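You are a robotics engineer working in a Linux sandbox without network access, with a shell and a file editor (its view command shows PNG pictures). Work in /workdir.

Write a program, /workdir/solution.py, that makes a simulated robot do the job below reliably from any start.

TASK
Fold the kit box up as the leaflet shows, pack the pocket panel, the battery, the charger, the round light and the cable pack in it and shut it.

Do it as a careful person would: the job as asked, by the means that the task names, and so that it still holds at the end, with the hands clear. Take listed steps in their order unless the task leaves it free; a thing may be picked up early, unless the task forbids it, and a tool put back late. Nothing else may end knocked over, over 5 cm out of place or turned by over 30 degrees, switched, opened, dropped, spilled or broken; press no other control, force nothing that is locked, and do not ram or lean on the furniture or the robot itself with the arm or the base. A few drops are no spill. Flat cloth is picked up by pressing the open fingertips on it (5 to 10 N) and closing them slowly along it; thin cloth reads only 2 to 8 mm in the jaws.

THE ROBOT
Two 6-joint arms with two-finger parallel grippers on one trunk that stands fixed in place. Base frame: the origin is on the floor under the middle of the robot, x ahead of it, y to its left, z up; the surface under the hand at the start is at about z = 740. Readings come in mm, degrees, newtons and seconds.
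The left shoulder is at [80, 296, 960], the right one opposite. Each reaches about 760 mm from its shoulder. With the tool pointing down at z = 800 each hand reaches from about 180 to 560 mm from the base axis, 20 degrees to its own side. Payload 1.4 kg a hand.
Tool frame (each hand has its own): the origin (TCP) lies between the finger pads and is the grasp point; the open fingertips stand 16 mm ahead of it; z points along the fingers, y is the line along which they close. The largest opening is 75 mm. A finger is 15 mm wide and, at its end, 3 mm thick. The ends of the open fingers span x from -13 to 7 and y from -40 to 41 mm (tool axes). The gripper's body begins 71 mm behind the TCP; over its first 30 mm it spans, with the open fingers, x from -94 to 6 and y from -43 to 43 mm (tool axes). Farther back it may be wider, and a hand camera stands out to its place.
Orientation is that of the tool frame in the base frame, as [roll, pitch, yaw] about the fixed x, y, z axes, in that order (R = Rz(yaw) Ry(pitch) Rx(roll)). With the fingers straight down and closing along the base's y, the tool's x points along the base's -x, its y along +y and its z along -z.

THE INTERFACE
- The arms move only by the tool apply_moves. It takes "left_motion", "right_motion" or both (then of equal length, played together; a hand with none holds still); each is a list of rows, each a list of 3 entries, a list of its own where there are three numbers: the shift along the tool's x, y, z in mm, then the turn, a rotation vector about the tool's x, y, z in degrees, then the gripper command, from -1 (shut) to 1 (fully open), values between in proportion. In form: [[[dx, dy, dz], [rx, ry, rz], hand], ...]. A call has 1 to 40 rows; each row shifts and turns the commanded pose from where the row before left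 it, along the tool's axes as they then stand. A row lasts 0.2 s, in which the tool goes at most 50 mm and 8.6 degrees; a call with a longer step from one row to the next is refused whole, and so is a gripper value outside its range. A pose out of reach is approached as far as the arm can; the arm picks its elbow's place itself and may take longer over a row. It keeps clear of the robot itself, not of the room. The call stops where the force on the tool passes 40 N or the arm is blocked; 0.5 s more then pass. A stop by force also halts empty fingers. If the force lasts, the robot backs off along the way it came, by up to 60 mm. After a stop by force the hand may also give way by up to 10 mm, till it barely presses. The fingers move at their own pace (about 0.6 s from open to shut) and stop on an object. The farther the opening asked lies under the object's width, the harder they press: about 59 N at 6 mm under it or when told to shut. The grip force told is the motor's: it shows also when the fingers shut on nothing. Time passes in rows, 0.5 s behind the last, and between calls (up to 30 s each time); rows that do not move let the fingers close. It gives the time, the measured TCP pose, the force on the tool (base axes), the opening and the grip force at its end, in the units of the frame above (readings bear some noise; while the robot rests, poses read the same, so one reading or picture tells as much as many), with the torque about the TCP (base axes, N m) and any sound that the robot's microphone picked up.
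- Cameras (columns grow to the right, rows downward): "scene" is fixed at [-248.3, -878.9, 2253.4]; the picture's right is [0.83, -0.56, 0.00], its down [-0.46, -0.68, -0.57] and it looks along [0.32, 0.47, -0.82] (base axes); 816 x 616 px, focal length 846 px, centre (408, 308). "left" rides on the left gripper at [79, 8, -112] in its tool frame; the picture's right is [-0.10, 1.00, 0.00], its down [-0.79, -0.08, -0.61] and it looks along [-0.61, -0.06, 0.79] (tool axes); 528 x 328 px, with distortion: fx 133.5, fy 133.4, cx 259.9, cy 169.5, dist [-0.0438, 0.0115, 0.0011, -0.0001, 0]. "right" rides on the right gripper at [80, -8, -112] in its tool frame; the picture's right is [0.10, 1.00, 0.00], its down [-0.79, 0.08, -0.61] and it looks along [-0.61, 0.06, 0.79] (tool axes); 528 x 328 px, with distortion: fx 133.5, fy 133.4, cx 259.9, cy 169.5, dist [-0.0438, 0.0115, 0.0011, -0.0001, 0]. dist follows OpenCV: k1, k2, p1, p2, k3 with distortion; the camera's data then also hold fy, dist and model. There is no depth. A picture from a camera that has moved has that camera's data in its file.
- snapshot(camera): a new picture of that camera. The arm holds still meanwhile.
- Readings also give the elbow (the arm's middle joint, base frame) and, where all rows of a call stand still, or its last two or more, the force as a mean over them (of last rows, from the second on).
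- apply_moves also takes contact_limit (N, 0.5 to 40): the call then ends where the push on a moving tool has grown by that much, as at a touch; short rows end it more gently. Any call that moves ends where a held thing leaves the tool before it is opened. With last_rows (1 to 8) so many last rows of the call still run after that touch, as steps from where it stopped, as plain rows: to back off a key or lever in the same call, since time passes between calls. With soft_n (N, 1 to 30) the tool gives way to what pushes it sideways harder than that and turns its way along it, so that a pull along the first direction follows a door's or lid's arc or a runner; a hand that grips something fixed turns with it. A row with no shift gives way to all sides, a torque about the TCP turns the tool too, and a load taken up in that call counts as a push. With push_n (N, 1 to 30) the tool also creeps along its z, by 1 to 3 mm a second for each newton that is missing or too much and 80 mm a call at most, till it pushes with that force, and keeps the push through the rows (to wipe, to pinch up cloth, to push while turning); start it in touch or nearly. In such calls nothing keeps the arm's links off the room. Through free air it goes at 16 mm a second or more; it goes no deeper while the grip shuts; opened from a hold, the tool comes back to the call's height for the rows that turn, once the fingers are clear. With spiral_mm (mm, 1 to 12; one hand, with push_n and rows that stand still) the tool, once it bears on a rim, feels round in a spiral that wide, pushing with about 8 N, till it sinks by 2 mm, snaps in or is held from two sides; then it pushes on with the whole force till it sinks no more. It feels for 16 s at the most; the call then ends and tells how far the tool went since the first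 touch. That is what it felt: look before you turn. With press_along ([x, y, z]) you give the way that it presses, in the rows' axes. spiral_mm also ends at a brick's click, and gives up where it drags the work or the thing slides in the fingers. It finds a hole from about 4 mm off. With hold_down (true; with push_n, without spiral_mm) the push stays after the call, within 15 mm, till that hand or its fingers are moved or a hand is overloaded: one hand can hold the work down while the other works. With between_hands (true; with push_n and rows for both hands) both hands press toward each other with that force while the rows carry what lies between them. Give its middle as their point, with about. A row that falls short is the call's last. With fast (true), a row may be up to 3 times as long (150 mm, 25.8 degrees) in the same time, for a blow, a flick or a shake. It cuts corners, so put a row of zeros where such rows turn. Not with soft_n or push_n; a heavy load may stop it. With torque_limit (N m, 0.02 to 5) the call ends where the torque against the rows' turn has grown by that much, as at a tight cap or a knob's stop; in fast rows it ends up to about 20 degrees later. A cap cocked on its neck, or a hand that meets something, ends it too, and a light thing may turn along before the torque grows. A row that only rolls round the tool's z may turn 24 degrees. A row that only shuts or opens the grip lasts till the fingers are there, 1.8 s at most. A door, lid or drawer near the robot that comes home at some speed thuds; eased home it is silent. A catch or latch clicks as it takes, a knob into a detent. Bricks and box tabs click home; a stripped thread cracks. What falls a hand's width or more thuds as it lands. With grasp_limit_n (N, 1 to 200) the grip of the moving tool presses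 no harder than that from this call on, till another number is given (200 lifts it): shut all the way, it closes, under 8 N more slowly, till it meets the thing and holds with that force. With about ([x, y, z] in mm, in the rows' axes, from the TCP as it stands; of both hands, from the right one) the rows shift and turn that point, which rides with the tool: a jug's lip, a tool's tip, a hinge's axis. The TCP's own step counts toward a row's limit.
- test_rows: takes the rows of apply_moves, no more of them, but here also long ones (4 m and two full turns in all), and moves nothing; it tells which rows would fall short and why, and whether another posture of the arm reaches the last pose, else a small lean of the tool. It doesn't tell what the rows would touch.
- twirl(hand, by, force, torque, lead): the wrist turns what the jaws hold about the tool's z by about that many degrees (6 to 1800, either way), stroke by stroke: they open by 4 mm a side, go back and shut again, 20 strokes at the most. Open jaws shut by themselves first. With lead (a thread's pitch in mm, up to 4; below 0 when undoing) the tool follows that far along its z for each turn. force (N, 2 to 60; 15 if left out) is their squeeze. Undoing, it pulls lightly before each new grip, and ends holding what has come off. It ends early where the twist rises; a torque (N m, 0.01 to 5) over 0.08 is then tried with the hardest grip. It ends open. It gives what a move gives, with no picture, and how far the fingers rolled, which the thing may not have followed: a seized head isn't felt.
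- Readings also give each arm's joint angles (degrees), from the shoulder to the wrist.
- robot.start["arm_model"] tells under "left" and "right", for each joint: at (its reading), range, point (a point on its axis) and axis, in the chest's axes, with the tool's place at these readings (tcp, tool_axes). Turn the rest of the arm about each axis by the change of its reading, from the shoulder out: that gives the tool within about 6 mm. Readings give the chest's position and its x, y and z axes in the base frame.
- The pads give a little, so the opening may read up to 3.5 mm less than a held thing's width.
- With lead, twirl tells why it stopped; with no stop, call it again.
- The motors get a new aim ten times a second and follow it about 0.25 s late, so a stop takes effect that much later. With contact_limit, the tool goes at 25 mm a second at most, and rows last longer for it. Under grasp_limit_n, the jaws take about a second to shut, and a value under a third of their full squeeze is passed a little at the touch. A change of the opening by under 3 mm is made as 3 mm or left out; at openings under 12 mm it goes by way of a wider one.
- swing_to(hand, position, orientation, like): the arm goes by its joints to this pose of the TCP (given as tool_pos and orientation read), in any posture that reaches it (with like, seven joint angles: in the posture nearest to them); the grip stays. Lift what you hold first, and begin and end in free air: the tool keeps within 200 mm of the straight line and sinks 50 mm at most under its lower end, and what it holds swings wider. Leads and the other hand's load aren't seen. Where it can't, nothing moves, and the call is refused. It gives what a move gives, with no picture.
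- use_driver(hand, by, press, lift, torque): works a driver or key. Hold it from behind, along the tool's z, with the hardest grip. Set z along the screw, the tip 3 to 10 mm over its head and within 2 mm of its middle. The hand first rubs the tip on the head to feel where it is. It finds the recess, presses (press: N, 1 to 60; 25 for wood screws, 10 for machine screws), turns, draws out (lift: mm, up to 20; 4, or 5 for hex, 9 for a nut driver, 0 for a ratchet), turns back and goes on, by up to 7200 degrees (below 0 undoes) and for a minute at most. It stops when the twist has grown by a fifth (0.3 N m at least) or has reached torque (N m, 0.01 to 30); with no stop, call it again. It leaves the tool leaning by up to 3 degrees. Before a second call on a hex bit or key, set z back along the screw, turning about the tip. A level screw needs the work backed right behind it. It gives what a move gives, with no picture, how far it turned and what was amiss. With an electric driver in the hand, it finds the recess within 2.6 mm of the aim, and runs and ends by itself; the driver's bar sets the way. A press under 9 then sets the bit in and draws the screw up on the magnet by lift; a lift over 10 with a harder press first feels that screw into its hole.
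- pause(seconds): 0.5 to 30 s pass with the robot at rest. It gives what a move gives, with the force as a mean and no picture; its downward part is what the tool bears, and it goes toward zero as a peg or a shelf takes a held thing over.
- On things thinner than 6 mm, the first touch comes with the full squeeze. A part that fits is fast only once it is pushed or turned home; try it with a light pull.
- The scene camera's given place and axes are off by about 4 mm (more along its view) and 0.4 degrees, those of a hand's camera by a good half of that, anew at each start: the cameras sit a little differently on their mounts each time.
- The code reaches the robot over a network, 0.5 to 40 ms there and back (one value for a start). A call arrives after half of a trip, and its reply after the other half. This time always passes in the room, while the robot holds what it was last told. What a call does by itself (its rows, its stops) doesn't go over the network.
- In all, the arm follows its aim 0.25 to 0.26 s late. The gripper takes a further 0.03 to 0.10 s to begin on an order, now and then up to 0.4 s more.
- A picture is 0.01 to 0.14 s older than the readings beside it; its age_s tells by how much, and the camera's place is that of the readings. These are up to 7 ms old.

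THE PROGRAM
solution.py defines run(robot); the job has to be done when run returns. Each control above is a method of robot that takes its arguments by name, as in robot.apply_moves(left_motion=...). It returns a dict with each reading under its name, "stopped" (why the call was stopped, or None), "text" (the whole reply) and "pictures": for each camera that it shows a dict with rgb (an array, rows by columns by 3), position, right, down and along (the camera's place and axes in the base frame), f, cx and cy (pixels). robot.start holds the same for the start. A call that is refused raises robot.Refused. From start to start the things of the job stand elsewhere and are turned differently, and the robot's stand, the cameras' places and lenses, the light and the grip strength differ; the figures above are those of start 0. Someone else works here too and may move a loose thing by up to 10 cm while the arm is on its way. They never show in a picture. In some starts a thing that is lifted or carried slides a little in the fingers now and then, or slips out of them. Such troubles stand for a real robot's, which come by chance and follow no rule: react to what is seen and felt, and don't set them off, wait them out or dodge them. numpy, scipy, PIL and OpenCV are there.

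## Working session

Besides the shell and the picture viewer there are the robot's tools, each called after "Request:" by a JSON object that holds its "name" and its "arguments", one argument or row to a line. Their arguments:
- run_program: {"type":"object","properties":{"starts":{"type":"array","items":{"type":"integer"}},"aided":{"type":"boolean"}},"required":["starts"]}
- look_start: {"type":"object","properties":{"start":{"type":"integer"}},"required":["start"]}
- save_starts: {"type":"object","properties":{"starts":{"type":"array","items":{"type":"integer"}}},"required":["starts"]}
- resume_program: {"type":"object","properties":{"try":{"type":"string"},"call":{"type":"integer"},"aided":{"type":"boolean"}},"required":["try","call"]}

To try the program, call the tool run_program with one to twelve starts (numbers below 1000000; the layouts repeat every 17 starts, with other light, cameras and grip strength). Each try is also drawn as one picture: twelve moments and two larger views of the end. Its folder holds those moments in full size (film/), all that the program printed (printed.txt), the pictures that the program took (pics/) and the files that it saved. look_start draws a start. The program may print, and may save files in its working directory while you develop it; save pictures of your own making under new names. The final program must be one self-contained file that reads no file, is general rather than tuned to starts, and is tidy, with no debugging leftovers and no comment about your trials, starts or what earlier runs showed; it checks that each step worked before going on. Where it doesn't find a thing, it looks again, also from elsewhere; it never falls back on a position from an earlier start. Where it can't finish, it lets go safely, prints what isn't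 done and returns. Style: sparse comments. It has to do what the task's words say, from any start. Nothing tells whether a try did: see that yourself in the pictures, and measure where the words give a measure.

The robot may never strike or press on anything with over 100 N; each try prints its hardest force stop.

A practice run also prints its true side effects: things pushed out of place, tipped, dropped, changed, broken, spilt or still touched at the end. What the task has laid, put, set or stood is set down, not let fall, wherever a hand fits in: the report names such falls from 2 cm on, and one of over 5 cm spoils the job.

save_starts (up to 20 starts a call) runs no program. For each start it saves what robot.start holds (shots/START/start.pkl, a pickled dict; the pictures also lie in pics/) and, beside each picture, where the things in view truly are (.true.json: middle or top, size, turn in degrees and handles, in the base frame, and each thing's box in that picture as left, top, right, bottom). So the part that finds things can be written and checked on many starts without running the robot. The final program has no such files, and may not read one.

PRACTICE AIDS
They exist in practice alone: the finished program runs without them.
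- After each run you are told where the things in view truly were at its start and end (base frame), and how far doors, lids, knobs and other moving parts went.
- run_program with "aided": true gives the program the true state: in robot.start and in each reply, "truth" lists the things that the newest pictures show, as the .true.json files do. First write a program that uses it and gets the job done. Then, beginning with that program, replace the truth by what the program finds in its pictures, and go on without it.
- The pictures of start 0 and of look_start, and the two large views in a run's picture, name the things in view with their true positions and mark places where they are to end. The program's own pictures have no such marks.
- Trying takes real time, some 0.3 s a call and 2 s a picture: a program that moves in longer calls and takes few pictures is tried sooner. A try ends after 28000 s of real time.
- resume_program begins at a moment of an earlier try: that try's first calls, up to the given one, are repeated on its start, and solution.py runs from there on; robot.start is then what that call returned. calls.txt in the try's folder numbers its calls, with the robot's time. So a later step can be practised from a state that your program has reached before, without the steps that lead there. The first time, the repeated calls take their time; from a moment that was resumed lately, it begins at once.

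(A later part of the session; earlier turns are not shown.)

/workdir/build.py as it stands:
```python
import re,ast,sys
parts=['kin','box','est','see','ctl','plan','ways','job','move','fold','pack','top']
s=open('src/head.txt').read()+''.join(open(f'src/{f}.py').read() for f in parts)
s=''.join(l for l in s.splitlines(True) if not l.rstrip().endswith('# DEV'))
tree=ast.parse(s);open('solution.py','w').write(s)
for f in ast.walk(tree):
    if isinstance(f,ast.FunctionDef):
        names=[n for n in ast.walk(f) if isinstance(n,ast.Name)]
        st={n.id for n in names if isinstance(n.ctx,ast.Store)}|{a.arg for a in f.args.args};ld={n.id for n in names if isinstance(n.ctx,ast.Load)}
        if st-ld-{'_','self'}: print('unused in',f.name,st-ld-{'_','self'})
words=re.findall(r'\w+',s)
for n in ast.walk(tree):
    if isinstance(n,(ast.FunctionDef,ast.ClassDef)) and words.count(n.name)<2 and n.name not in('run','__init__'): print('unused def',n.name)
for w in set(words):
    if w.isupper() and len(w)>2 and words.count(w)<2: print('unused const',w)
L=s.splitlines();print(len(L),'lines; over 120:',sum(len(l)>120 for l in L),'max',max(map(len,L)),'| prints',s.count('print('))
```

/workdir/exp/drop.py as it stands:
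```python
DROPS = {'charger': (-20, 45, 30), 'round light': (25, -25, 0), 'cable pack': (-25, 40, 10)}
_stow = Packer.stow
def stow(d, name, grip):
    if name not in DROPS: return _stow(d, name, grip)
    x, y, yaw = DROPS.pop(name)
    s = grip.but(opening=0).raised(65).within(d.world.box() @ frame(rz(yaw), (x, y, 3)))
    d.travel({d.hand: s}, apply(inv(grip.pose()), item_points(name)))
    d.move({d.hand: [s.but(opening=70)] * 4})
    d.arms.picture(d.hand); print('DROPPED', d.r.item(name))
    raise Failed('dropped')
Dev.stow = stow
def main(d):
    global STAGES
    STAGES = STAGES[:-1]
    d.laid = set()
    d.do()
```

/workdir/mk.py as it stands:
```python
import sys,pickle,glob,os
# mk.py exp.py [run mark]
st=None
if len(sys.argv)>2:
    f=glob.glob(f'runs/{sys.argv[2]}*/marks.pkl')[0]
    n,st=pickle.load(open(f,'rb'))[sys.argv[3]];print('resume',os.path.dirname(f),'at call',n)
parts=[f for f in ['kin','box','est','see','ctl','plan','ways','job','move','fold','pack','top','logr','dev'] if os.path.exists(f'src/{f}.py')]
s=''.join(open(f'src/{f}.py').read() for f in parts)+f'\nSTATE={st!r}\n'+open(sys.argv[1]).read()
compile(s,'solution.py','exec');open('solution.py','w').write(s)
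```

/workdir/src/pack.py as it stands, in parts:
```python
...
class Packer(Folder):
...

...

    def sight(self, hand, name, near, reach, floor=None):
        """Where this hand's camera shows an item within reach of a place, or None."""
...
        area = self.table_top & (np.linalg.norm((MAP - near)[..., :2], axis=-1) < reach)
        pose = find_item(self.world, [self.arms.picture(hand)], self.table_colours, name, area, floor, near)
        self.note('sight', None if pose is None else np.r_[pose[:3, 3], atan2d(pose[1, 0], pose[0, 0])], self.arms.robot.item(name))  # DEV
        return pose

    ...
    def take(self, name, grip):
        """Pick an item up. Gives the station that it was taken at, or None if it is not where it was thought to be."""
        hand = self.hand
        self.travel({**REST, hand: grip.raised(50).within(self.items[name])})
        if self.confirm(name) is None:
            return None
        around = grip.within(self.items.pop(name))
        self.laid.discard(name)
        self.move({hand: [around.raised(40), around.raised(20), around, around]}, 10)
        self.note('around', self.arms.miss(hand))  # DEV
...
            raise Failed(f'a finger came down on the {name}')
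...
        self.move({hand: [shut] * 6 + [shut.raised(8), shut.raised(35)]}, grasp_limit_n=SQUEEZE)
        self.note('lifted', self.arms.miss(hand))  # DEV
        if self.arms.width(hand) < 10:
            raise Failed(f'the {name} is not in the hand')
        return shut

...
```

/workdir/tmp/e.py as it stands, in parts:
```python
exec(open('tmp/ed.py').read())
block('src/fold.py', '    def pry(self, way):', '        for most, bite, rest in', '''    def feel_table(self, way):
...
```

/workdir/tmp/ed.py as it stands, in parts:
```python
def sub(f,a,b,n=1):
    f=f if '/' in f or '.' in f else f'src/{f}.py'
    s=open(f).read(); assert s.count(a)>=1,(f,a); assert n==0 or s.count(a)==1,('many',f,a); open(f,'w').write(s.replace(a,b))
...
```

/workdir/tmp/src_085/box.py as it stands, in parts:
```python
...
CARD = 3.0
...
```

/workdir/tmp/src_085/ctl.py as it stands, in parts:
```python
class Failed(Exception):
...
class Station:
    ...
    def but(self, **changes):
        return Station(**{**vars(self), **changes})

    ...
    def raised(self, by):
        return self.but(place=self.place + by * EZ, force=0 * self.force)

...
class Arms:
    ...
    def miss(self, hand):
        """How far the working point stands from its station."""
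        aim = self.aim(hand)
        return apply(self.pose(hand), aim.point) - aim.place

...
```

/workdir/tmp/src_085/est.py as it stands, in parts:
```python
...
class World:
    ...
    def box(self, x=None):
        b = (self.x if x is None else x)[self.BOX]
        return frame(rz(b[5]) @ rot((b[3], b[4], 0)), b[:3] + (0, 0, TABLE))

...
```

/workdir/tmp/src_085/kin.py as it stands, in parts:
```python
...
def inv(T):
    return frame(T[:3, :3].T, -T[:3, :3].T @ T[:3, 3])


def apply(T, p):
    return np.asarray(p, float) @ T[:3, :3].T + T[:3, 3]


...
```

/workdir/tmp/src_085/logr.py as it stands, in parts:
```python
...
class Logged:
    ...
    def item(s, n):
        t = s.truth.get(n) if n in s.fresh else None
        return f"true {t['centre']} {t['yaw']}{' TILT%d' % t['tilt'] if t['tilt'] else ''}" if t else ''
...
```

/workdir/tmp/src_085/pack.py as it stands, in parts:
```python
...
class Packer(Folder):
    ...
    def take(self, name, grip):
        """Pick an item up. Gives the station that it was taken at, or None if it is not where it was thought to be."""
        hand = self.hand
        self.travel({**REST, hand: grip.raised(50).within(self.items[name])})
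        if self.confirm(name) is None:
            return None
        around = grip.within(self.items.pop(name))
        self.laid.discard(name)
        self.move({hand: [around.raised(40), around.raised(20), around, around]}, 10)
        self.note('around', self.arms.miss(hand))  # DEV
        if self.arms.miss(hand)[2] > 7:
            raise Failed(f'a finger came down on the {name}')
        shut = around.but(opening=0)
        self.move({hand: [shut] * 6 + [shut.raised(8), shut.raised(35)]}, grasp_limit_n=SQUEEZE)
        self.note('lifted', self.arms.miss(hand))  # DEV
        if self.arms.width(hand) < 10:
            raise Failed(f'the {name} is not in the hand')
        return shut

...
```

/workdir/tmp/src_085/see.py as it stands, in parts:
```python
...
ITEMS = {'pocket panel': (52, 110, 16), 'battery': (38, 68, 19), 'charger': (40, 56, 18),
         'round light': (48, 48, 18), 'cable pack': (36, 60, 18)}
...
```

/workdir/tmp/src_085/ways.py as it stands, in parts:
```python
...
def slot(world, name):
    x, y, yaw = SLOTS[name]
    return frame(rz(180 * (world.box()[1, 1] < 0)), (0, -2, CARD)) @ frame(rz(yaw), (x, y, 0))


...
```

```bash
cd /workdir; cat src/fold.py src/ctl.py src/dev.py
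```

```text
class Folder(Mover):
    def push_edge(self, way, *stations, step=8.0):
        miss = self.work(*stations, step=step)
        self.note('edge', miss)  # DEV
        if miss @ way.out < -12:
            raise Failed('the finger slipped over the edge')

    def feel_table(self, way):
        stations = list(map(way.above, (12, 4, 0)))
        for _ in range(3):
            height = self.work(*stations, way.finger(0, 3, 0, -7, 2.5), step=14)[2] - 2.5
            self.note('down', round(way.floor + height, 1))  # DEV
            if self.arms.force(self.hand)[2] > 6:
                way.floor += height
                return
            way.floor, stations = way.floor + min(height, -1), []

    def pry(self, way):
        """Lift a flat panel's edge by friction; eased down after each stroke, it stays higher, till a finger fits under it."""
        self.feel_table(way)
        finger = way.finger
        biting = [finger(0, 3, 0, -8, 1.2)] * 2 + [finger(0, 0, 9.5, -down) for down in (9, 6, 3, 1)]
        for most, bite, rest in ((8, 9, 2), (16, way.BITE, 1.8 + way.SEAT / 10), (29, way.BITE, way.SEAT)):
            self.push_edge(way, *biting, *[way.pry(angle, bite) for angle in (2, 5, 8, 12, 16, 22, 29) if angle <= most])
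            self.work(way.pry(0.7 * most, 8), finger(rest + 2, 0, 6), finger(rest, 0, 1), *[finger(rest, 5)] * 2)
            self.note('seat', self.lm)  # DEV
        self.work(finger(way.SEAT, 4, overlap=way.OVERLAP))

    def lift_edge(self, way):
        """Get the outer finger under a panel's edge and raise it half-way."""
        for crease, angle in way.bent.items():
            self.world.expect(crease, angle, 10)
        if way.now:
            self.work(way.above(10), way.finger(0.75 * way.now, 6), way.finger(0.9 * way.now, 6, overlap=way.OVERLAP))
        else:
            self.pry(way)
        first = way.now or way.SEAT
        self.push_edge(way, *map(way.bend, [first, first] + [angle for angle in (15, 22, 30, 45) if angle > first]), step=6)

    def fold_side(self, way):
        """Raise a side, and bend it so far over that it springs back to upright."""
        most, seconds = OVERFOLD[way.name[:4]]
        self.lift_edge(way)
        miss = self.work(*[way.bend(angle) for angle in (*np.linspace(max(55, way.now + 10), most - 12, 8), most)], step=10)
        self.note('over', miss)  # DEV
        station = way.bend(most)
        for _ in range(round(seconds / 1.5)):
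            ahead = miss @ unit(station.force)
            station = station.but(force=unit(station.force) * np.clip(0.88 * np.linalg.norm(station.force) - 0.7 * ahead, 3, 14))
            miss = self.work(*[station] * 5)
            self.note('held', round(ahead, 1), station.force)  # DEV
        back = [way.bend(most - by) for by in (6, 14, 24, 38)]
        self.work(*[s.but(force=s.force * share) for s, share in zip(back, (0.4, 0.2, 0, 0))],
                  way.finger(set_after(most), -8, opening=55), way.finger(set_after(most) - 25, -2, opening=60), step=10)
        self.world.expect(way.name, set_after(most) + 2, 6)
        for ear in way.moving[1:]:
            self.world.expect(ear, EAR_SPLAY, 3)

    def turn_in(self, way):
        rest = set_after(way.last)
        miss = self.work(way.astride(20), way.astride(0), step=12, hold_force=12)
        self.note('astride', miss)  # DEV
        if miss @ unit(way.up(way.now)) > 7:
            raise Failed('a finger came down on the card')
        self.work(*[way.grip(way.first, 0)] * 3, *[way.grip(a, 0) for a in np.linspace(way.first, way.last, 8)],
                  step=20, hold_force=14)
        self.note('turned', self.lm, self.arms.width(self.hand))  # DEV
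        if self.arms.width(self.hand) < 0.8:
            raise Failed('the card is not between the fingers')
        self.arms.wait(OVERFOLD[way.name[:4]][1])
        self.work(*[way.grip(a, 0) for a in np.linspace(way.last, rest, 4)[1:]], *map(way.released, (0, 0, 0, 30)),
                  step=20, hold_force=12)
        self.world.expect(way.name, rest, 5)

    def fold_front(self, way):
        """Raise the front wall, roll the inner wall over the ears, and press its tabs into their slots."""
        front, bent = way.bent['front'], way.bent['top'] + way.bent['inner']
        if front < 25:
            self.lift_edge(way)
            self.work(*[way.bend(angle) for angle in (55, 65, 75, 85, 95, 105)], step=12)
            self.note('up', self.lm)  # DEV
            self.work(way.finger(90, -10, 0, 1.5, 0, 40), way.finger(70, -6, opening=60), way.finger(45, 0, opening=60),
                      way.finger(45, 0, opening=60).raised(35), step=15)
            front, bent = 43, 12
        self.work(*way.behind(front, bent), step=15)
        self.note('behind')  # DEV
        for crease, angle in zip(way.CHAIN, (49, 48, 15)):
            self.world.expect(crease, angle, 15)
        self.work(*[way.roll(bent, 3.3, angle) for angle in np.linspace(front + 12, 90, 4)],
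                  *map(way.roll, np.linspace(bent + 25, max(90, bent + 25), 4)), step=12)
        self.note('roll90', self.lm)  # DEV
        down = [way.roll(angle) for angle in (105, 120, 135, 148)]
        self.work(*[s.but(force=s.force * (1, 0, 1) - pull * EY) for s, pull in zip(down, (1, 2, 3, 3))], step=6)
        self.note('roll148', self.lm)  # DEV
        self.work(way.clasp(8, 28, -10), *[way.pinch(8)] * 6, step=4)
        self.note('squeezed')  # DEV
        self.seat_tabs(way)
        self.finished.add('front')
        for name in ('front', 'top', 'inner', 'side+', 'side-', 'fear+', 'fear-'):
            self.world.expect(name, 89.5, 0)

    def seat_tabs(self, way):
        """Stroke the inner wall down in a light grip, then press on its top, till the tabs have clicked."""
        self.arms.heard, top = '', Station((way.hinge[0], 85, 57 + way.floor), way.R, 0)
        for _ in range(3):
            self.work(way.astride(15), *[way.astride(15)] * 2, step=15)
            self.work(*[way.pinch(15)] * 8, *[way.pinch(13, 24)] * 3, grasp_limit_n=8)
            self.note('stroked')  # DEV
            self.work(*[way.astride(10)] * 3, way.astride(72), *[top.raised(15)] * 2, top.raised(3), top,
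                      *[top.but(force=-22 * EZ)] * 3, top, top.raised(15), step=15, hold_force=20, grasp_limit_n=200)
            self.note('pressed')  # DEV
            if 'click' in self.arms.heard:
                return
            self.work(*[way.astride(72)] * 3)
        raise Failed('the tabs did not click into their slots')

    def lift_lip(self, way):
        self.world.expect(way.name, 12, 6)
        self.pry(way)

    def fold_back(self, way):
        """Bring the back wall upright; left alone, it sinks back half-way with the lid."""
        self.lift_edge(way)
        self.work(*map(way.bend, np.linspace(max(60, way.now + 10), 104, 4)), step=15)
        self.note('100', self.lm)  # DEV
        self.arms.wait(8)
        self.work(*[way.bend(angle).but(force=0 * EZ) for angle in (85, 70, 55)], way.leave(50, 10), way.leave(45, 20),
                  step=15)
        self.world.expect('back', 40, 5)
        self.world.expect('lid', 5, 5)

    def fold_lid(self, way):
        """Push the lid over till its wings are between the walls, tuck its flap in and press it level."""
        pusher, tucker, box = self.hand, OTHER[self.hand], self.world.box()
        tucks = [Tuck(*tuck) for tuck in product((-30, 0, 30), (-1, 1), (0, -15, 15, -30, 30))]
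        costs = hardship(self.world, tucker, stack([stack(tuck.sketch()) for tuck in tucks]).within(box), self.leaflet)[0]
        tuck = tucks[np.argmin(costs.max(1) + [tuck.cost for tuck in tucks])]
        rising = [way.push(way.back + t * (90 - way.back), way.lid + t * 5, t * 4.5) for t in np.linspace(0, 1, 5)]
        miss = self.work(*rising, way.push(90, max(30, way.lid), 4.5), way.push(90, 50, 4), way.push(90, 50, 4, drag=-2), hold_force=18)
        self.note('50', miss)  # DEV
        if miss[2] > 4.5:
            for wing in ('wing+', 'wing-'):
                self.world.expect(wing, 84, 6)
                self.finished.discard(wing)
            raise Failed('a wing of the lid is caught on a wall')
        up, self.hold = self.hold.raised(8), None
        self.move({tucker: [up.raised(-8), up, up.but(place=up.place + 50 * box[:3, 1])]})
        self.move({tucker: [tuck.push(90, 66, 60, gap=45).within(box)]}, 25)
        self.work(way.push(90, 66, 3.5))
        self.world.expect('back', 89, 2)
        self.world.expect('lid', 63, 5)
        self.world.loosen(4, 1)
        self.look([['lid']])
        lid, flap, box = self.world.fold('lid'), self.world.fold('flap'), self.world.box()
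        self.move({tucker: [tuck.push(90, lid, flap, gap=12).within(box), tuck.push(90, lid, flap, 0.5).within(box)]}, 8)
        steps = ((89, 68, 80, 2.5, 3.5), (89, 68, 97, 4, 3.5), (88, 69, 113, 5.5, 3.5), (88, 74, 113, 5.5, 4),
                 (88, 79, 113, 5.5, 5), (88, 80, 95, 1, 4))
        self.move({tucker: [tuck.push(*step[:4]).within(box) for step in steps],
                   pusher: [way.push(90, lid, push, drag=force / 3).within(box) for _, lid, _, force, push in steps]}, 4)
        self.note('tucked', self.arms.miss(tucker), self.arms.miss(pusher))  # DEV
        if self.arms.miss(pusher)[2] > 3.5:
            raise Failed("the lid's flap is caught on the front wall")
        free = tuck.push(88, 80, 90, gap=14)
        self.move({tucker: [free.within(box), free.raised(35).within(box)],
                   pusher: [way.push(89, 81, 6).within(box), way.push(89, 82, 6).within(box)]})
        self.move({tucker: [s.within(box) for s in (tuck.press(45), tuck.press(25, 1), tuck.press(0, 2))]}, 8)
        self.note('pressed', self.arms.miss(tucker))  # DEV
        self.move({tucker: [tuck.press(45).within(box)], pusher: [way.push(89, 82, gap=30).within(box)]})
        for name, angle, spread in (('back', 88, 2), ('lid', 92, 4), ('flap', 88, 3)):
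            self.world.expect(name, angle, spread)


class Failed(Exception):
    pass


# Degrees that a joint yields for one N m: in its motor, and unread behind it.
GIVE = np.degrees(1 / np.array([300, 350, 300, 13, 13, 10.0]))
FLEX = np.array([0.03, 0.03, 0.05, 0.35, 0.8, 0.8])
TIP = np.array([0, 0, 16.0])


class Station:
    """Where a point of the tool stands, how the tool is turned and opened, and the force that the point exerts."""

    def __init__(self, place, R, opening, force=(0, 0, 0), point=TIP):
        self.place, self.R, self.opening, self.force, self.point = (
            np.asarray(v, float) for v in (place, R, opening, force, point))

    def pose(self):
        return frame(self.R, self.place - (self.R @ self.point[..., None])[..., 0])

    def but(self, **changes):
        return Station(**{**vars(self), **changes})

    def within(self, T):
        return self.but(place=apply(T, self.place), R=T[:3, :3] @ self.R, force=self.force @ T[:3, :3].T)

    def raised(self, by):
        return self.but(place=self.place + by * EZ, force=0 * self.force)

    def toward(self, goal, t):
        mixed = {key: value + (vars(goal)[key] - value) * t for key, value in vars(self).items()}
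        return Station(**mixed).but(R=self.R @ rot(rotvec(self.R.T @ goal.R) * t))


def stack(stations):
    return Station(**{key: [vars(s)[key] for s in stations] for key in vars(stations[0])})


def postures(world, hand, station):
    """The joints as they stand at a station, and as they must be commanded for its force."""
    q = world.joints_for(hand, station.pose())
    T, points, axes = chain(hand, q)
    at = T[..., :3, 3] + (T[..., :3, :3] @ station.point[..., None])[..., 0]
    torques = (np.cross(at[..., None, :] - points, station.force[..., None, :]) * axes).sum(-1) / 1000
    return q, q + torques * (GIVE + FLEX)


class Arms:
    """Moves the tools to true poses, by way of the world's picture of the arms' errors."""

    def __init__(self, robot, world):
        self.robot, self.world, self.reply = robot, world, robot.start
        self.command = {h: read_pose(self.reply, h) for h in HANDS}
        self.opening = {h: min(75.0, self.width(h)) for h in HANDS}
        self.settled = {h: 1 for h in HANDS}
        self.station = {h: None for h in HANDS}
        self.heard, self.rows_sent = '', 0

    def joints(self, hand):
        q = ik(hand, read_pose(self.reply, hand))
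        return q - FLEX / GIVE * (self.commanded(hand) - q)

    def commanded(self, hand):
        return ik(hand, self.command[hand])

    def pose(self, hand):
        return self.world.tool(hand, self.joints(hand))

    def aim(self, hand):
        if self.station[hand]:
            return self.station[hand]
        T = self.world.tool(hand, self.commanded(hand))
        return Station(apply(T, TIP), T[:3, :3], self.opening[hand])

    def miss(self, hand):
        """How far the working point stands from its station."""
        aim = self.aim(hand)
        return apply(self.pose(hand), aim.point) - aim.place

    def force(self, hand):
        return np.array(self.reply[hand + '_ft_force'])

    def width(self, hand):
        return self.reply[hand + '_grip_width']

    def picture(self, camera):
        data = self.robot.snapshot(camera=camera)['pictures'][camera]
        return Picture(camera, data, self.joints(camera) if camera in HANDS else None)

    def wait(self, seconds):
        self.reply = self.robot.pause(seconds=seconds)
        self.heard += self.reply.get('heard') or ''

    def play(self, tracks, free=False, **options):
        """tracks: for each hand, a commanded pose and an opening for each row. True if all rows ran."""
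        count = len(next(iter(tracks.values())))
        size = int(np.ceil(count / np.ceil(count / 40)))
        for first in range(0, count, size):
            motions, self.rows_sent, before = {}, first, dict(self.command)
            for hand, track in tracks.items():
                rows = motions[hand + '_motion'] = []
                for T, opening in track[first:first + size]:
                    D, grip = inv(self.command[hand]) @ T, float(np.clip(opening / 37.5 - 1, -1, 1))
                    rows.append([D[:3, 3].tolist(), rotvec(D[:3, :3]).tolist(), grip])
                    self.command[hand], self.opening[hand] = T, float(opening)
                self.station[hand] = None
            try:
                self.reply = self.robot.apply_moves(**motions, **options)
            except self.robot.Refused as refusal:
                self.command = before
                print('!! refused', refusal)  # DEV
                raise Failed('a move was refused') from refusal
            self.heard += self.reply.get('heard') or ''
            self.robot.log[-1][2]['cmd'] = dict(self.command)  # DEV
            short = [h for h in HANDS if any(key.startswith(h + ' hand out of reach') for key in self.reply)]
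            if short or self.reply['stopped']:
                print('!!', self.robot.n, self.reply['stopped'], [v for k, v in self.reply.items() if 'out of reach' in k])  # DEV
                for hand in tracks if self.reply['stopped'] else short:
                    self.command[hand], self.settled[hand] = read_pose(self.reply, hand), 1
                return False
        for hand in tracks if free else ():
            self.settled[hand] = min(self.settled[hand] + 1, 8)
            self.command[hand] = between(self.command[hand], read_pose(self.reply, hand), 1 / self.settled[hand])
        return True

    def move(self, paths, step=12.0, yielding=False, **options):
        """paths: for each hand, as many stations to pass on straight lines.

        Card that yields between the fingers reads as a lost grip; with yielding, the move then goes on.
        """
        rows = {h: [self.aim(h)] for h in paths}
        for goals in zip(*paths.values()):
            starts, count = [rows[h][-1] for h in paths], 1
            for start, goal in zip(starts, goals):
                shift, turn = gap(start.pose(), goal.pose())
                change = np.linalg.norm(goal.force - start.force)
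                count = max(count, np.ceil(shift / step), np.ceil(max(turn / 8, shift / 40) + change / 5))
            for hand, start, goal in zip(paths, starts, goals):
                rows[hand] += [start.toward(goal, t / count) for t in np.arange(1, count + 1)]
        tracks = {}
        for hand in paths:
            stations = stack(rows[hand][1:])
            q = postures(self.world, hand, stations)[1]
            if slack(q).min() < -1:
                print('reach', hand, q[slack(q).argmin()], stations.place[slack(q).argmin()])  # DEV
                raise Failed(f'the {hand} hand does not reach')
            tracks[hand] = list(zip(fk(hand, q), stations.opening))
        if self.play(tracks, **options):
            self.station.update({h: paths[h][-1] for h in paths})
            return True
        if yielding and (stop := re.search(r'row (\d+).*left the tool', self.reply['stopped'] or '')):
            rest = {h: rows[h][self.rows_sent + int(stop[1]) + 1:] or rows[h][-1:] for h in paths}
            return self.move(rest, step, yielding, **options)
        return False

    def swing(self, routes, openings, pace):
        """Through free air, along these finely spaced joint angles; pace: the millimetres of a row at each of them."""
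        shifts = [np.linalg.norm(np.diff(fk(h, q)[:, :3, 3], axis=0), axis=1) for h, q in routes.items()]
        turns = [np.linalg.norm(np.diff(q, axis=0), axis=1) * 3.3 for q in routes.values()]
        clock = np.r_[0, np.cumsum(np.max(shifts + turns, 0) / pace[1:] + 1e-6)]
        count = int(clock[-1] + 3)
        speed = np.minimum(np.minimum(np.arange(count), np.arange(count)[::-1]) + 1, 3)
        times = np.cumsum(speed) / speed.sum() * clock[-1]
        tracks = {h: [(T, openings[h]) for T in fk(h, interp1d(clock, q, axis=0)(times))] for h, q in routes.items()}
        return self.play(tracks, free=True, fast=True)


import base64, zlib, traceback
def _note(j, tag, *more, est=False):
    r = j.arms.robot; a = j.arms; w = j.world; extra = ''
    if est:
        extra = f"| est {w.x[World.BOX][[0, 1, 5]]} " + ' '.join(f"{n}={w.fold(n):.0f}~{np.sqrt(w.P[68 + i, 68 + i]):.0f}" for i, n in enumerate(CREASES) if abs(w.fold(n)) > 1.5)
    elif j.hand: extra = f"F {a.force(j.hand) @ w.box()[:3, :3]} w{a.width(j.hand):.0f}"
    print(f"{a.reply['clock']:.0f}s", tag, *more, r.state(), extra, *[f'[{k}]' for k in ('click', 'thud', 'crack') if k in a.reply['text']])
Worker.note = _note
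Top = globals().get('Job', globals().get('Packer', Folder))
class Dev(Top):
    def __init__(s, robot):
        super().__init__(robot); s.r = robot; s.marks = {}
        if STATE:
            d = pickle.loads(zlib.decompress(base64.b64decode(STATE)))
            un = lambda v: Station(**v['ST']) if isinstance(v, dict) and 'ST' in v else v
            s.world.x, s.world.P, s.arms.command, s.arms.opening, s.arms.settled, robot.n = d[:6]
            if len(s.world.x) == 83: s.world.x = np.delete(s.world.x, 68); s.world.P = np.delete(np.delete(s.world.P, 68, 0), 68, 1)
            s.arms.station = {h: un(v) for h, v in d[6].items()}; s.world.table_edge = MAP[d[7]['table_top']][:, 0].min()
            vars(s).update({k: un(v) for k, v in d[7].items()})
    def mark(s, name):
        en = lambda v: {'ST': vars(v)} if isinstance(v, Station) else v
        d = (s.world.x, s.world.P, s.arms.command, s.arms.opening, s.arms.settled, s.r.n, {h: en(v) for h, v in s.arms.station.items()},
             {k: en(v) for k, v in vars(s).items() if k not in ('world', 'arms', 'r', 'marks')})
        s.marks[name] = (s.r.n, base64.b64encode(zlib.compress(pickle.dumps(d))).decode())
        print('MARK', name, s.r.n)
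    def survey(s):
        if s.table_top is None: super().survey()
    def truebox(s):
        b = s.r.truth['kit box']; return np.array([*b['centre'][:2], 0, 0, 0, wrap(b['yaw'] + 180)])
    def truecal(s):
        w = s.world
        s.travel(REST)
        w.reset(World.BOX, s.truebox(), [.3, .3, 0, 0, 0, .3])
        s.look('scene')
        c = apply(w.box(), (0, -75, 0))
        for side, pitch, roll, z in [(0, 0, 0, 130), (25, -20, 80, 90), (0, -30, -80, 90), (30, 10, -60, 60), (-15, 0, 70, 60), (0, -35, 0, 60)]:
            goals = {}
            for h in HANDS:
                k = SIDE[h]; p = c + w.box()[:3, 1] * np.sign(w.box()[1, 1]) * k * 170 + (0, 0, z)
                q = ik(h, frame(rz(atan2d(p[1] - 300 * k, p[0] - 60)) @ ry(pitch) @ rx(-k * side) @ rz(-k * roll) @ DOWN, p))
                if slack(q) > 5: goals[h] = q
            if goals: s.travel(goals); print([w.absorb(s.arms.picture(h)) for h in goals], end=' ')
        s.mark('cal')
    def snap(s, *cams):
        for c in cams or ('scene', 'left', 'right'): s.arms.picture(c)
def run(robot):
    import sys; keep = sys.stdout; sys.stdout = open('out.txt', 'w')
    robot = Logged(robot); d = Dev(robot)
    try: main(d)
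    except Failed as e: print('FAILED', e, [f.name for f in traceback.extract_tb(e.__traceback__)][2:])
    except Exception: print(traceback.format_exc()[-700:])
    finally: robot.save(); pickle.dump(d.marks, open('marks.pkl', 'wb')); sys.stdout.close(); sys.stdout = keep
```

```bash
cd /workdir; cp -r src tmp/src_085; cat tmp/ed.py; cat > tmp/e1.py <<'EOF'
exec(open('tmp/ed.py').read())
sub('pack', '''    def sight(self, hand, name, near, reach, floor=None):
        """Where this hand's camera shows an item within reach of a place, or None."""
        if floor is None:
            floor = CARD * (abs(apply(inv(self.world.box()), near)[:2]).max() < 100)
''', '''    def floor_at(self, place):
        """The height of what an item at this place rests on: the table, the box's floor or a packed item."""
        place = apply(inv(self.world.box()), place)
        under = [size[2] for name, size in ITEMS.items()
                 if name in self.finished and all(2 * abs(apply(inv(slot(self.world, name)), place)[:2]) < size[:2])]
        return CARD * (abs(place[:2]).max() < 100) + max(under, default=0)

    def sight(self, hand, name, near, reach, floor=None):
        """Where this hand's camera shows an item within reach of a place, or None."""
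        floor = self.floor_at(near) if floor is None else floor
''')
sub('pack', '''        if self.arms.miss(hand)[2] > 7:
            raise Failed(f'a finger came down on the {name}')
        shut = around.but(opening=0)
''', '''        high = self.arms.miss(hand)[2]
        if high > (18 if self.floor_at(around.place) else 7):
            raise Failed(f'a finger came down on the {name}')
        shut = around.raised((high + 3) * (high > 7)).but(opening=0)
''')
EOF
python3 tmp/e1.py; python3 mk.py exp/drop.py 084_start132 battery
```

```text
def sub(f,a,b,n=1):
    f=f if '/' in f or '.' in f else f'src/{f}.py'
    s=open(f).read(); assert s.count(a)>=1,(f,a); assert n==0 or s.count(a)==1,('many',f,a); open(f,'w').write(s.replace(a,b))
def block(f,start,end,new):
    f=f if '/' in f or '.' in f else f'src/{f}.py'
    s=open(f).read(); i=s.index(start); j=s.index(end,i+1) if end else len(s); open(f,'w').write(s[:i]+new+s[j:])
resume runs/084_start132 at call 263
```

Request:
{"name": "resume_program", "arguments": {
  "try": "084_start132",
  "call": 263,
  "aided": true
}}

```text
start 132: the program ran to its end; ended at 1034 s after 166 calls; force stops 0; side effects: cable pack was let fall 5 cm into its place; picture: runs/086_start132/film.png
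truly, at the start (base frame, mm): kit box middle [500.0, 67.0, 741.0], turned 172.0 degrees; pocket panel middle [602.0, -424.0, 748.0], turned 95.0 degrees; kit box inside top [500.0, 65.0, 743.0], turned 172.0 degrees; battery middle [470.0, -425.0, 749.0], turned -147.0 degrees; charger middle [350.0, 321.0, 749.0], turned -130.0 degrees; round light middle [443.0, 339.0, 749.0], turned 95.0 degrees; cable pack middle [547.0, 397.0, 749.0], turned -67.0 degrees; kit box right front ear middle [390.0, 201.0, 741.0], turned to -0.0 degrees (shut 90.0, open 0.0); kit box right side middle [373.0, 85.0, 741.0], turned to 0.0 degrees (shut 90.0, open 0.0); kit box lid flap middle [453.0, -270.0, 741.0], turned to 0.0 degrees (shut 90.0, open 0.0); kit box inner wall middle [525.0, 243.0, 741.0], turned to -0.0 degrees (shut 90.0, open 0.0); kit box wall top middle [521.0, 214.0, 741.0], turned to -0.0 degrees (shut 90.0, open 0.0); kit box front wall middle [517.0, 184.0, 741.0], turned to -0.0 degrees (shut 90.0, open 0.0); kit box right back ear middle [357.0, -32.0, 741.0], turned to 0.0 degrees (shut 90.0, open 0.0); kit box right lid wing middle [351.0, -149.0, 741.0], turned to 0.0 degrees (shut 90.0, open 0.0); kit box lid middle [468.0, -162.0, 741.0], turned to 0.0 degrees (shut 90.0, open 0.0)
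truly, at the end (base frame, mm): kit box middle [374.0, 13.0, 741.0], turned -163.0 degrees; pocket panel middle [411.0, -15.0, 751.0], turned 106.0 degrees; kit box inside top [374.0, 11.0, 743.0], turned -163.0 degrees; battery middle [329.0, -37.0, 752.0], turned 16.0 degrees; charger middle [417.0, 60.0, 752.0], turned -164.0 degrees; round light middle [314.0, 34.0, 752.0], turned 4.0 degrees; cable pack middle [368.0, 44.0, 761.0], turned -85.0 degrees; kit box wall top middle [349.0, 98.0, 795.0], turned to 87.1 degrees (shut 90.0, open 0.0); kit box inner wall middle [350.0, 94.0, 769.0], turned to 92.1 degrees (shut 90.0, open 0.0); kit box front wall middle [348.0, 101.0, 768.0], turned to 89.5 degrees (shut 90.0, open 0.0); kit box left side middle [472.0, 42.0, 768.0], turned to 89.0 degrees (shut 90.0, open 0.0); kit box right side middle [277.0, -16.0, 768.0], turned to 89.9 degrees (shut 90.0, open 0.0); kit box left back ear middle [468.0, -49.0, 768.0], turned to 94.6 degrees (shut 90.0, open 0.0); kit box right back ear middle [329.0, -90.0, 768.0], turned to 94.5 degrees (shut 90.0, open 0.0); kit box back wall middle [406.0, -96.0, 757.0], turned to 34.6 degrees (shut 90.0, open 0.0); kit box lid middle [431.0, -178.0, 831.0], turned to 8.5 degrees (shut 90.0, open 0.0)
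truly, parts that move: kit box right front ear turns from 90 (shut) to 0 (open) degrees: -0 at the start, -0 to -0 on the way, -0 at the end; kit box right side turns from 90 (shut) to 0 (open) degrees: 0 at the start, 0 to 89.9 on the way, 89.9 at the end; kit box lid flap turns from 90 (shut) to 0 (open) degrees: 0 at the start, 0 to 67.1 on the way, 67 at the end; kit box inner wall turns from 90 (shut) to 0 (open) degrees: -0 at the start, -0 to 92.1 on the way, 92.1 at the end; kit box wall top turns from 90 (shut) to 0 (open) degrees: -0 at the start, -0 to 87.1 on the way, 87.1 at the end; kit box front wall turns from 90 (shut) to 0 (open) degrees: -0 at the start, -0 to 89.5 on the way, 89.5 at the end; kit box right back ear turns from 90 (shut) to 0 (open) degrees: 0 at the start, 0 to 94.6 on the way, 94.5 at the end; kit box right lid wing turns from 90 (shut) to 0 (open) degrees: 0 at the start, 0 to 92.2 on the way, 92.2 at the end
```

```bash
cd /workdir; cut -c1-170 runs/086_start132/out.txt | grep -v " look " | head -120
```

```text
MARK cal 263
GRIP charger left 2.0 40 0
charg 0.87 736s sight [356. 319. 740.  50.] true [350.0, 321.0, 749.0] -130.0 #265 b374,13,17 BW=35 FW=90 iw=92 lbe=95 llw=92 ls=89 l=9 lf=67 rbe=95 rlw=92 rs=90 wt=87 F 
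739s around [-3.7 -0.9  0.6] #266 b374,13,17  F [0.1 0.4 1. ] w75
743s lifted [-1.8 -1.2 -1.5] #267 b374,13,17  F [ 0.6  0.3 -1.4] w39
DROPPED true [344.0, 53.0, 752.0] -134.0
Trying again, as dropped.
charg 0.96 MARK charger 297
GRIP charger left 2.0 40 0
charg 0.88 800s sight [348.  51. 743.  47.] true [344.0, 53.0, 752.0] -134.0 #299 b374,13,17  F [-1.3  2.2  0.2] w75
803s around [-0.7  1.2  1.3] #300 b374,13,17  F [ 0.4 -0.1 -0.2] w75
807s lifted [ 0.4  1.5 -3.2] #301 b374,13,17  F [-0.8 -0.1 -0.5] w39
route 7.6 [294.   2. 111.] [9 0 0]
charg 0.92 827s sight [424.   59.  813.7  16. ] true [418.0, 59.0, 822.0] -164.0 #305 b374,13,17  F [-2.9  3.  -0.6] w39
slid 0.6
832s laid [-0.7 -0.2  1.9] #308 b374,13,17  F [ 0.9 -2.   7.3] w39
charg 0.99 836s sight [425.  56. 743.  15.] true [417.0, 60.0, 752.0] -164.0 #310 b374,13,17  F [ 0.1 -0.2 -0.9] w75
MARK charger 310
GRIP round light left 0.0 48 0
round 0.22 840s sight None true [500.0, 298.0, 749.0] 98.0 #312 b374,13,17  F [ 2.2 -0.9 -0.6] w75
MARK round light 312
round 0.54 MARK round light 332
GRIP round light left 0.0 48 0
round 0.49 871s sight [507. 298. 740. 153.] true [500.0, 298.0, 749.0] 98.0 #334 b374,13,17  F [ 0.9 -0.5  0.5] w75
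874s around [-0.8 -0.1 -0.2] #335 b374,13,17  F [-2.2  0.7  0.3] w75
877s lifted [-0.1 -0.3 -2.3] #336 b374,13,17  F [ 0.5 -0.  -1.6] w46
DROPPED true [405.0, -2.0, 768.0] 156.0
Trying again, as dropped.
reach left [-39.3  68.   35.   82.3  -3.7  -9.3] [410.3  -3.6 810.7]
reach left [-39.3  68.   35.   82.3  -3.7  -9.3] [410.3  -3.6 810.7]
reach left [-39.3  68.   35.   82.3  -3.7  -9.3] [410.3  -3.6 810.7]
round 0.62 MARK round light 367
GRIP round light right 0.3 48 0
round 0.58 930s sight [414.  -5. 759. 153.] true [405.0, -2.0, 768.0] 156.0 #369 b374,13,17  F [0.7 0.9 1.4] w74
933s around [-1.  -0.6  0.2] #370 b374,13,17  F [-0.5 -1.3  0.2] w74
936s lifted [-0.8 -0.6 -3.1] #371 b374,13,17  F [-0.1 -0.2 -0.4] w46
round 0.51 943s sight [318.  29. 812. 120.] true [313.0, 30.0, 820.0] 4.0 #375 b374,13,17  F [ 0.8 -0.6 -0.9] w46
slid 2.6
948s laid [-0.4 -0.6  0. ] #378 b374,13,17  F [-2.3 -1.1  5.5] w46
round 0.51 952s sight [315.  29. 743. 147.] true [311.0, 31.0, 752.0] 4.0 #380 b374,13,17  F [-0.3  0.7 -1. ] w75
MARK round light 380
GRIP cable pack left 2.7 36 -24
cable 0.92 956s sight [553. 394. 740. 113.] true [547.0, 397.0, 749.0] -67.0 #382 b374,13,17  F [-2.6  0.3 -0.9] w75
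959s around [-2.3  0.5 -0. ] #383 b374,13,17  F [ 0.7 -0.3  0.4] w75
963s lifted [-1.3  0.4 -3.3] #384 b374,13,17  F [-3.6  0.4 -0.2] w35
DROPPED true [355.0, 52.0, 761.0] -91.0 TILT90
Trying again, as dropped.
cable 0.24 MARK cable pack 414
GRIP cable pack left 7.6 36 -24
cable 0.32 1011s sight [371.  28. 743.  19.] true [355.0, 52.0, 761.0] -91.0 TILT90 #416 b374,13,17  F [0.1 0.3 1.3] w75
MARK cable pack 416
GRIP cable pack left 4.0 36 0
cable 0.34 1015s sight [361.  44. 743.  14.] true [355.0, 52.0, 761.0] -91.0 TILT90 #418 b374,13,17  F [-3.1  3.9  0.7] w75
1018s around [-1.  -1.5 13.8] #419 b374,13,17  F [ 0.8 -0.8 24.7] w75
1021s lifted [-1.3 -0.5 -0.3] #420 b374,13,17  F [-0.1  0.6 -1.6] w17
cable 0.31 1024s sight [364.  48. 813.  20.] true [366.0, 48.0, 808.0] 167.0 TILT89 #424 b374,13,17  F [-0.6  1.8 -0.2] w17
slid -8.2
1030s laid [ 0.6  4.4 17.9] #427 b374,13,17  F [ 0.1 -1.  29.7] w17
cable 0.32 1034s sight [378.  32. 743.  14.] true [368.0, 44.0, 761.0] -85.0 TILT90 #429 b374,13,17  F [ 0.7 -1.8  0.1] w75
MARK cable pack 429
real 303 cpu 114
```

```bash
cd /workdir; python3 build.py; awk 'length>120 {print NR": "length": "$0}' solution.py
```

```text
unused in up {'angle'}
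unused const BORDER_CONSTANT
unused const INTER_LINEAR
unused const MORPH_CLOSE
2076 lines; over 120: 45 max 173 | prints 3
393: 124:             turns = np.array(list(product(range(-10, 116, (5, 12, 24)[len(names) - 1]), repeat=len(names)))) - axes @ self.x
481: 121:             J[own, 5 + NAMES.index(name)] = np.radians(np.cross(X[own] - apply(T, point), slope[own]) @ T[:3, :3] @ axis)
499: 122:     """Refine the box's pose M in the camera's frame and its folds, whose covariance is S. None if too few edges agree."""
595: 126:         'round light': (abs(red - 0.19) < 0.08) & (abs(blue + 0.3) < 0.1) & (light > np.where(blue < -1.37 * red, -0.4, 0.3)),
678: 128:             views.append((score * abs(evidence[75:-75, 75:-75]).mean() ** 3 * pic.focal[0] * eye[2] / (eye @ eye), score, pose))
680: 122:     return frame(None, middle) @ pose if score > (0.5 if name == 'pocket panel' and guess is not None else 0.22) else None
692: 121:     score, x, y, yaw = best_placing((paper - table - card) / (paper + table + card + 1), leaflet_stencil, range(-45, 46))
911: 127:     """The gap from a body to these points, the table and the robot's trunk; that of the fingers' ends counts more by spare."""
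1011: 121:             + sorted(routes, key=lambda route: route.cost + route.length - SIDE[hand] * route.balls[25, 0, 1] / 100)[:2])
1016: 125:     options = [route_options(world, h, starts[h], goals.get(h, starts[h]), openings[h], points, loads.get(h)) for h in HANDS]
1023: 122:         plans.append((a.cost + b.cost + length + shortfall(room.min(), 35), (room, a.room[i], b.room[j]), a.q[i], b.q[j]))
1064: 123:         self.R = rot(-self.TILT * self.axis) @ rot(lean * self.out) @ np.array([-flip * self.axis, flip * self.out, -EZ]).T
1136: 123:         return [touch.but(place=touch.place * (1, 1, 0) + (0, 30, 125)), touch.but(place=touch.place + (0, 30, 15)), touch]
1214: 127:         return [self.push(self.back, self.lid, gap=20), self.push(70, self.lid, 3), self.push(90, 40, 4), self.push(90, 90, 8)]
1224: 127:         self.along, self.R, self.cost = along, rx(-55) @ ry(lean) @ rz(90 + 90 * flip) @ DOWN, abs(lean) / 10 + abs(along) / 30
1234: 134:         return [self.push(90, 66, 60, gap=45), self.push(88, 68, 113, 5), self.push(88, 79, 113, 5), self.press(45), self.press(0, 5)]
1339: 123:         return [Twist(world, name, world.fold(name), *grip, *way) for grip, *way in product(clear_of_wall, (0, 15), lasts)]
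1410: 122:         self.travel({hand: q if room_around(body(self.world, hand, q, 75), points) > 25 or not len(points) else REST[hand]
1427: 124:             self.table_colours = {c: table_colour(world, [p for p in pictures if p.camera == c]) for c in (*HANDS, 'scene')}
1455: 126:         """The best plan for a fold: its cost, hand, way's number and way, and a station that holds the box down meanwhile."""
1462: 121:         swept = np.unique(np.vstack([self.obstacles(ways[0].held, **folds) for folds in [{}] + ways[0].swept()]), axis=0)
1475: 128:                     total = least[spot, turn] + 2 * shortfall(room_between(hold_balls[spot, turn, :, None], balls[i]).min(), 45)
1498: 121:             paths[OTHER[self.hand]] = [self.hold.but(force=(*-0.8 * s.force[:2], -hold_force)) for s in paths[self.hand]]
1541: 129:             costs, balls = zip(*[hardship(self.world, hand, touches.within(T), self.things()) for T in (self.world.box(), goal)])
1545: 125:         pairs = [(a[0] + b[0] + shortfall(np.linalg.norm(a[2].place - b[2].place), 250), a, b) for a, b in product(*options)]
1579: 123:             costs = extra + np.max([hardship(self.world, hand, stations.within(T), self.with_box_at(T).obstacles(walls))[0]
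1611: 129:             return min(things.query(points, distance_upper_bound=20)[0].min(), (points[rim[:, 2] > 40, 0] - 162).min(initial=20))
1642: 127:         """Shift the box to where the next step costs less than now, and many later ones are easy. False if it is best left."""
1675: 127:         """Lift a flat panel's edge by friction; eased down after each stroke, it stays higher, till a finger fits under it."""
1680: 121:             self.push_edge(way, *biting, *[way.pry(angle, bite) for angle in (2, 5, 8, 12, 16, 22, 29) if angle <= most])
1693: 124:         self.push_edge(way, *map(way.bend, [first, first] + [angle for angle in (15, 22, 30, 45) if angle > first]), step=6)
1699: 124:         miss = self.work(*[way.bend(angle) for angle in (*np.linspace(max(55, way.now + 10), most - 12, 8), most)], step=10)
1703: 129:             station = station.but(force=unit(station.force) * np.clip(0.88 * np.linalg.norm(station.force) - 0.7 * ahead, 3, 14))
1707: 121:                   way.finger(set_after(most), -8, opening=55), way.finger(set_after(most) - 25, -2, opening=60), step=10)
1779: 122:         costs = hardship(self.world, tucker, stack([stack(tuck.sketch()) for tuck in tucks]).within(box), self.leaflet)[0]
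1782: 136:         miss = self.work(*rising, way.push(90, max(30, way.lid), 4.5), way.push(90, 50, 4), way.push(90, 50, 4, drag=-2), hold_force=18)
1797: 121:         self.move({tucker: [tuck.push(90, lid, flap, gap=12).within(box), tuck.push(90, lid, flap, 0.5).within(box)]}, 8)
1801: 121:                    pusher: [way.push(90, lid, push, drag=force / 3).within(box) for _, lid, _, force, push in steps]}, 4)
1937: 133:         self.move({hand: [down] * 5 + [down.raised(20), down.raised(70), *[down.raised(70).but(opening=75)] * 2]}, grasp_limit_n=200)
1941: 121:         self.travel({hand: grip.raised(70).within(self.world.box() @ place)}, apply(inv(grip.pose()), item_points(name)))
1973: 131: STAGES = (('side+', 'side-'), ('fear+', 'fear-', 'bear+', 'bear-'), ('front',), ('lip',), ('back',), ('wing+', 'wing-'), ('flap',),
1976: 121: ENOUGH = {'side': (80, 'front'), 'fear': (72, 'front'), 'bear': (80, 'back'), 'lip': (10.5, 'back'), 'back': (22, 'lid'),
1989: 134:     return [Roll.CHAIN if name == 'front' else LID_CREASES if name in (*LID_CREASES, *ITEMS) else ['flap' if name == 'lip' else name]]
2022: 173:         {Lift: self.fold_side, Lip: self.lift_lip, Twist: self.turn_in, Turn: self.turn_in, Roll: self.fold_front, Rear: self.fold_back, Shut: self.fold_lid}[type(way)](way)
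2039: 126:             elif cramped < 20 or not self.relocate([names, *later], lambda trial: trial.choose_grip(name, pose)[-1], cramped):
```

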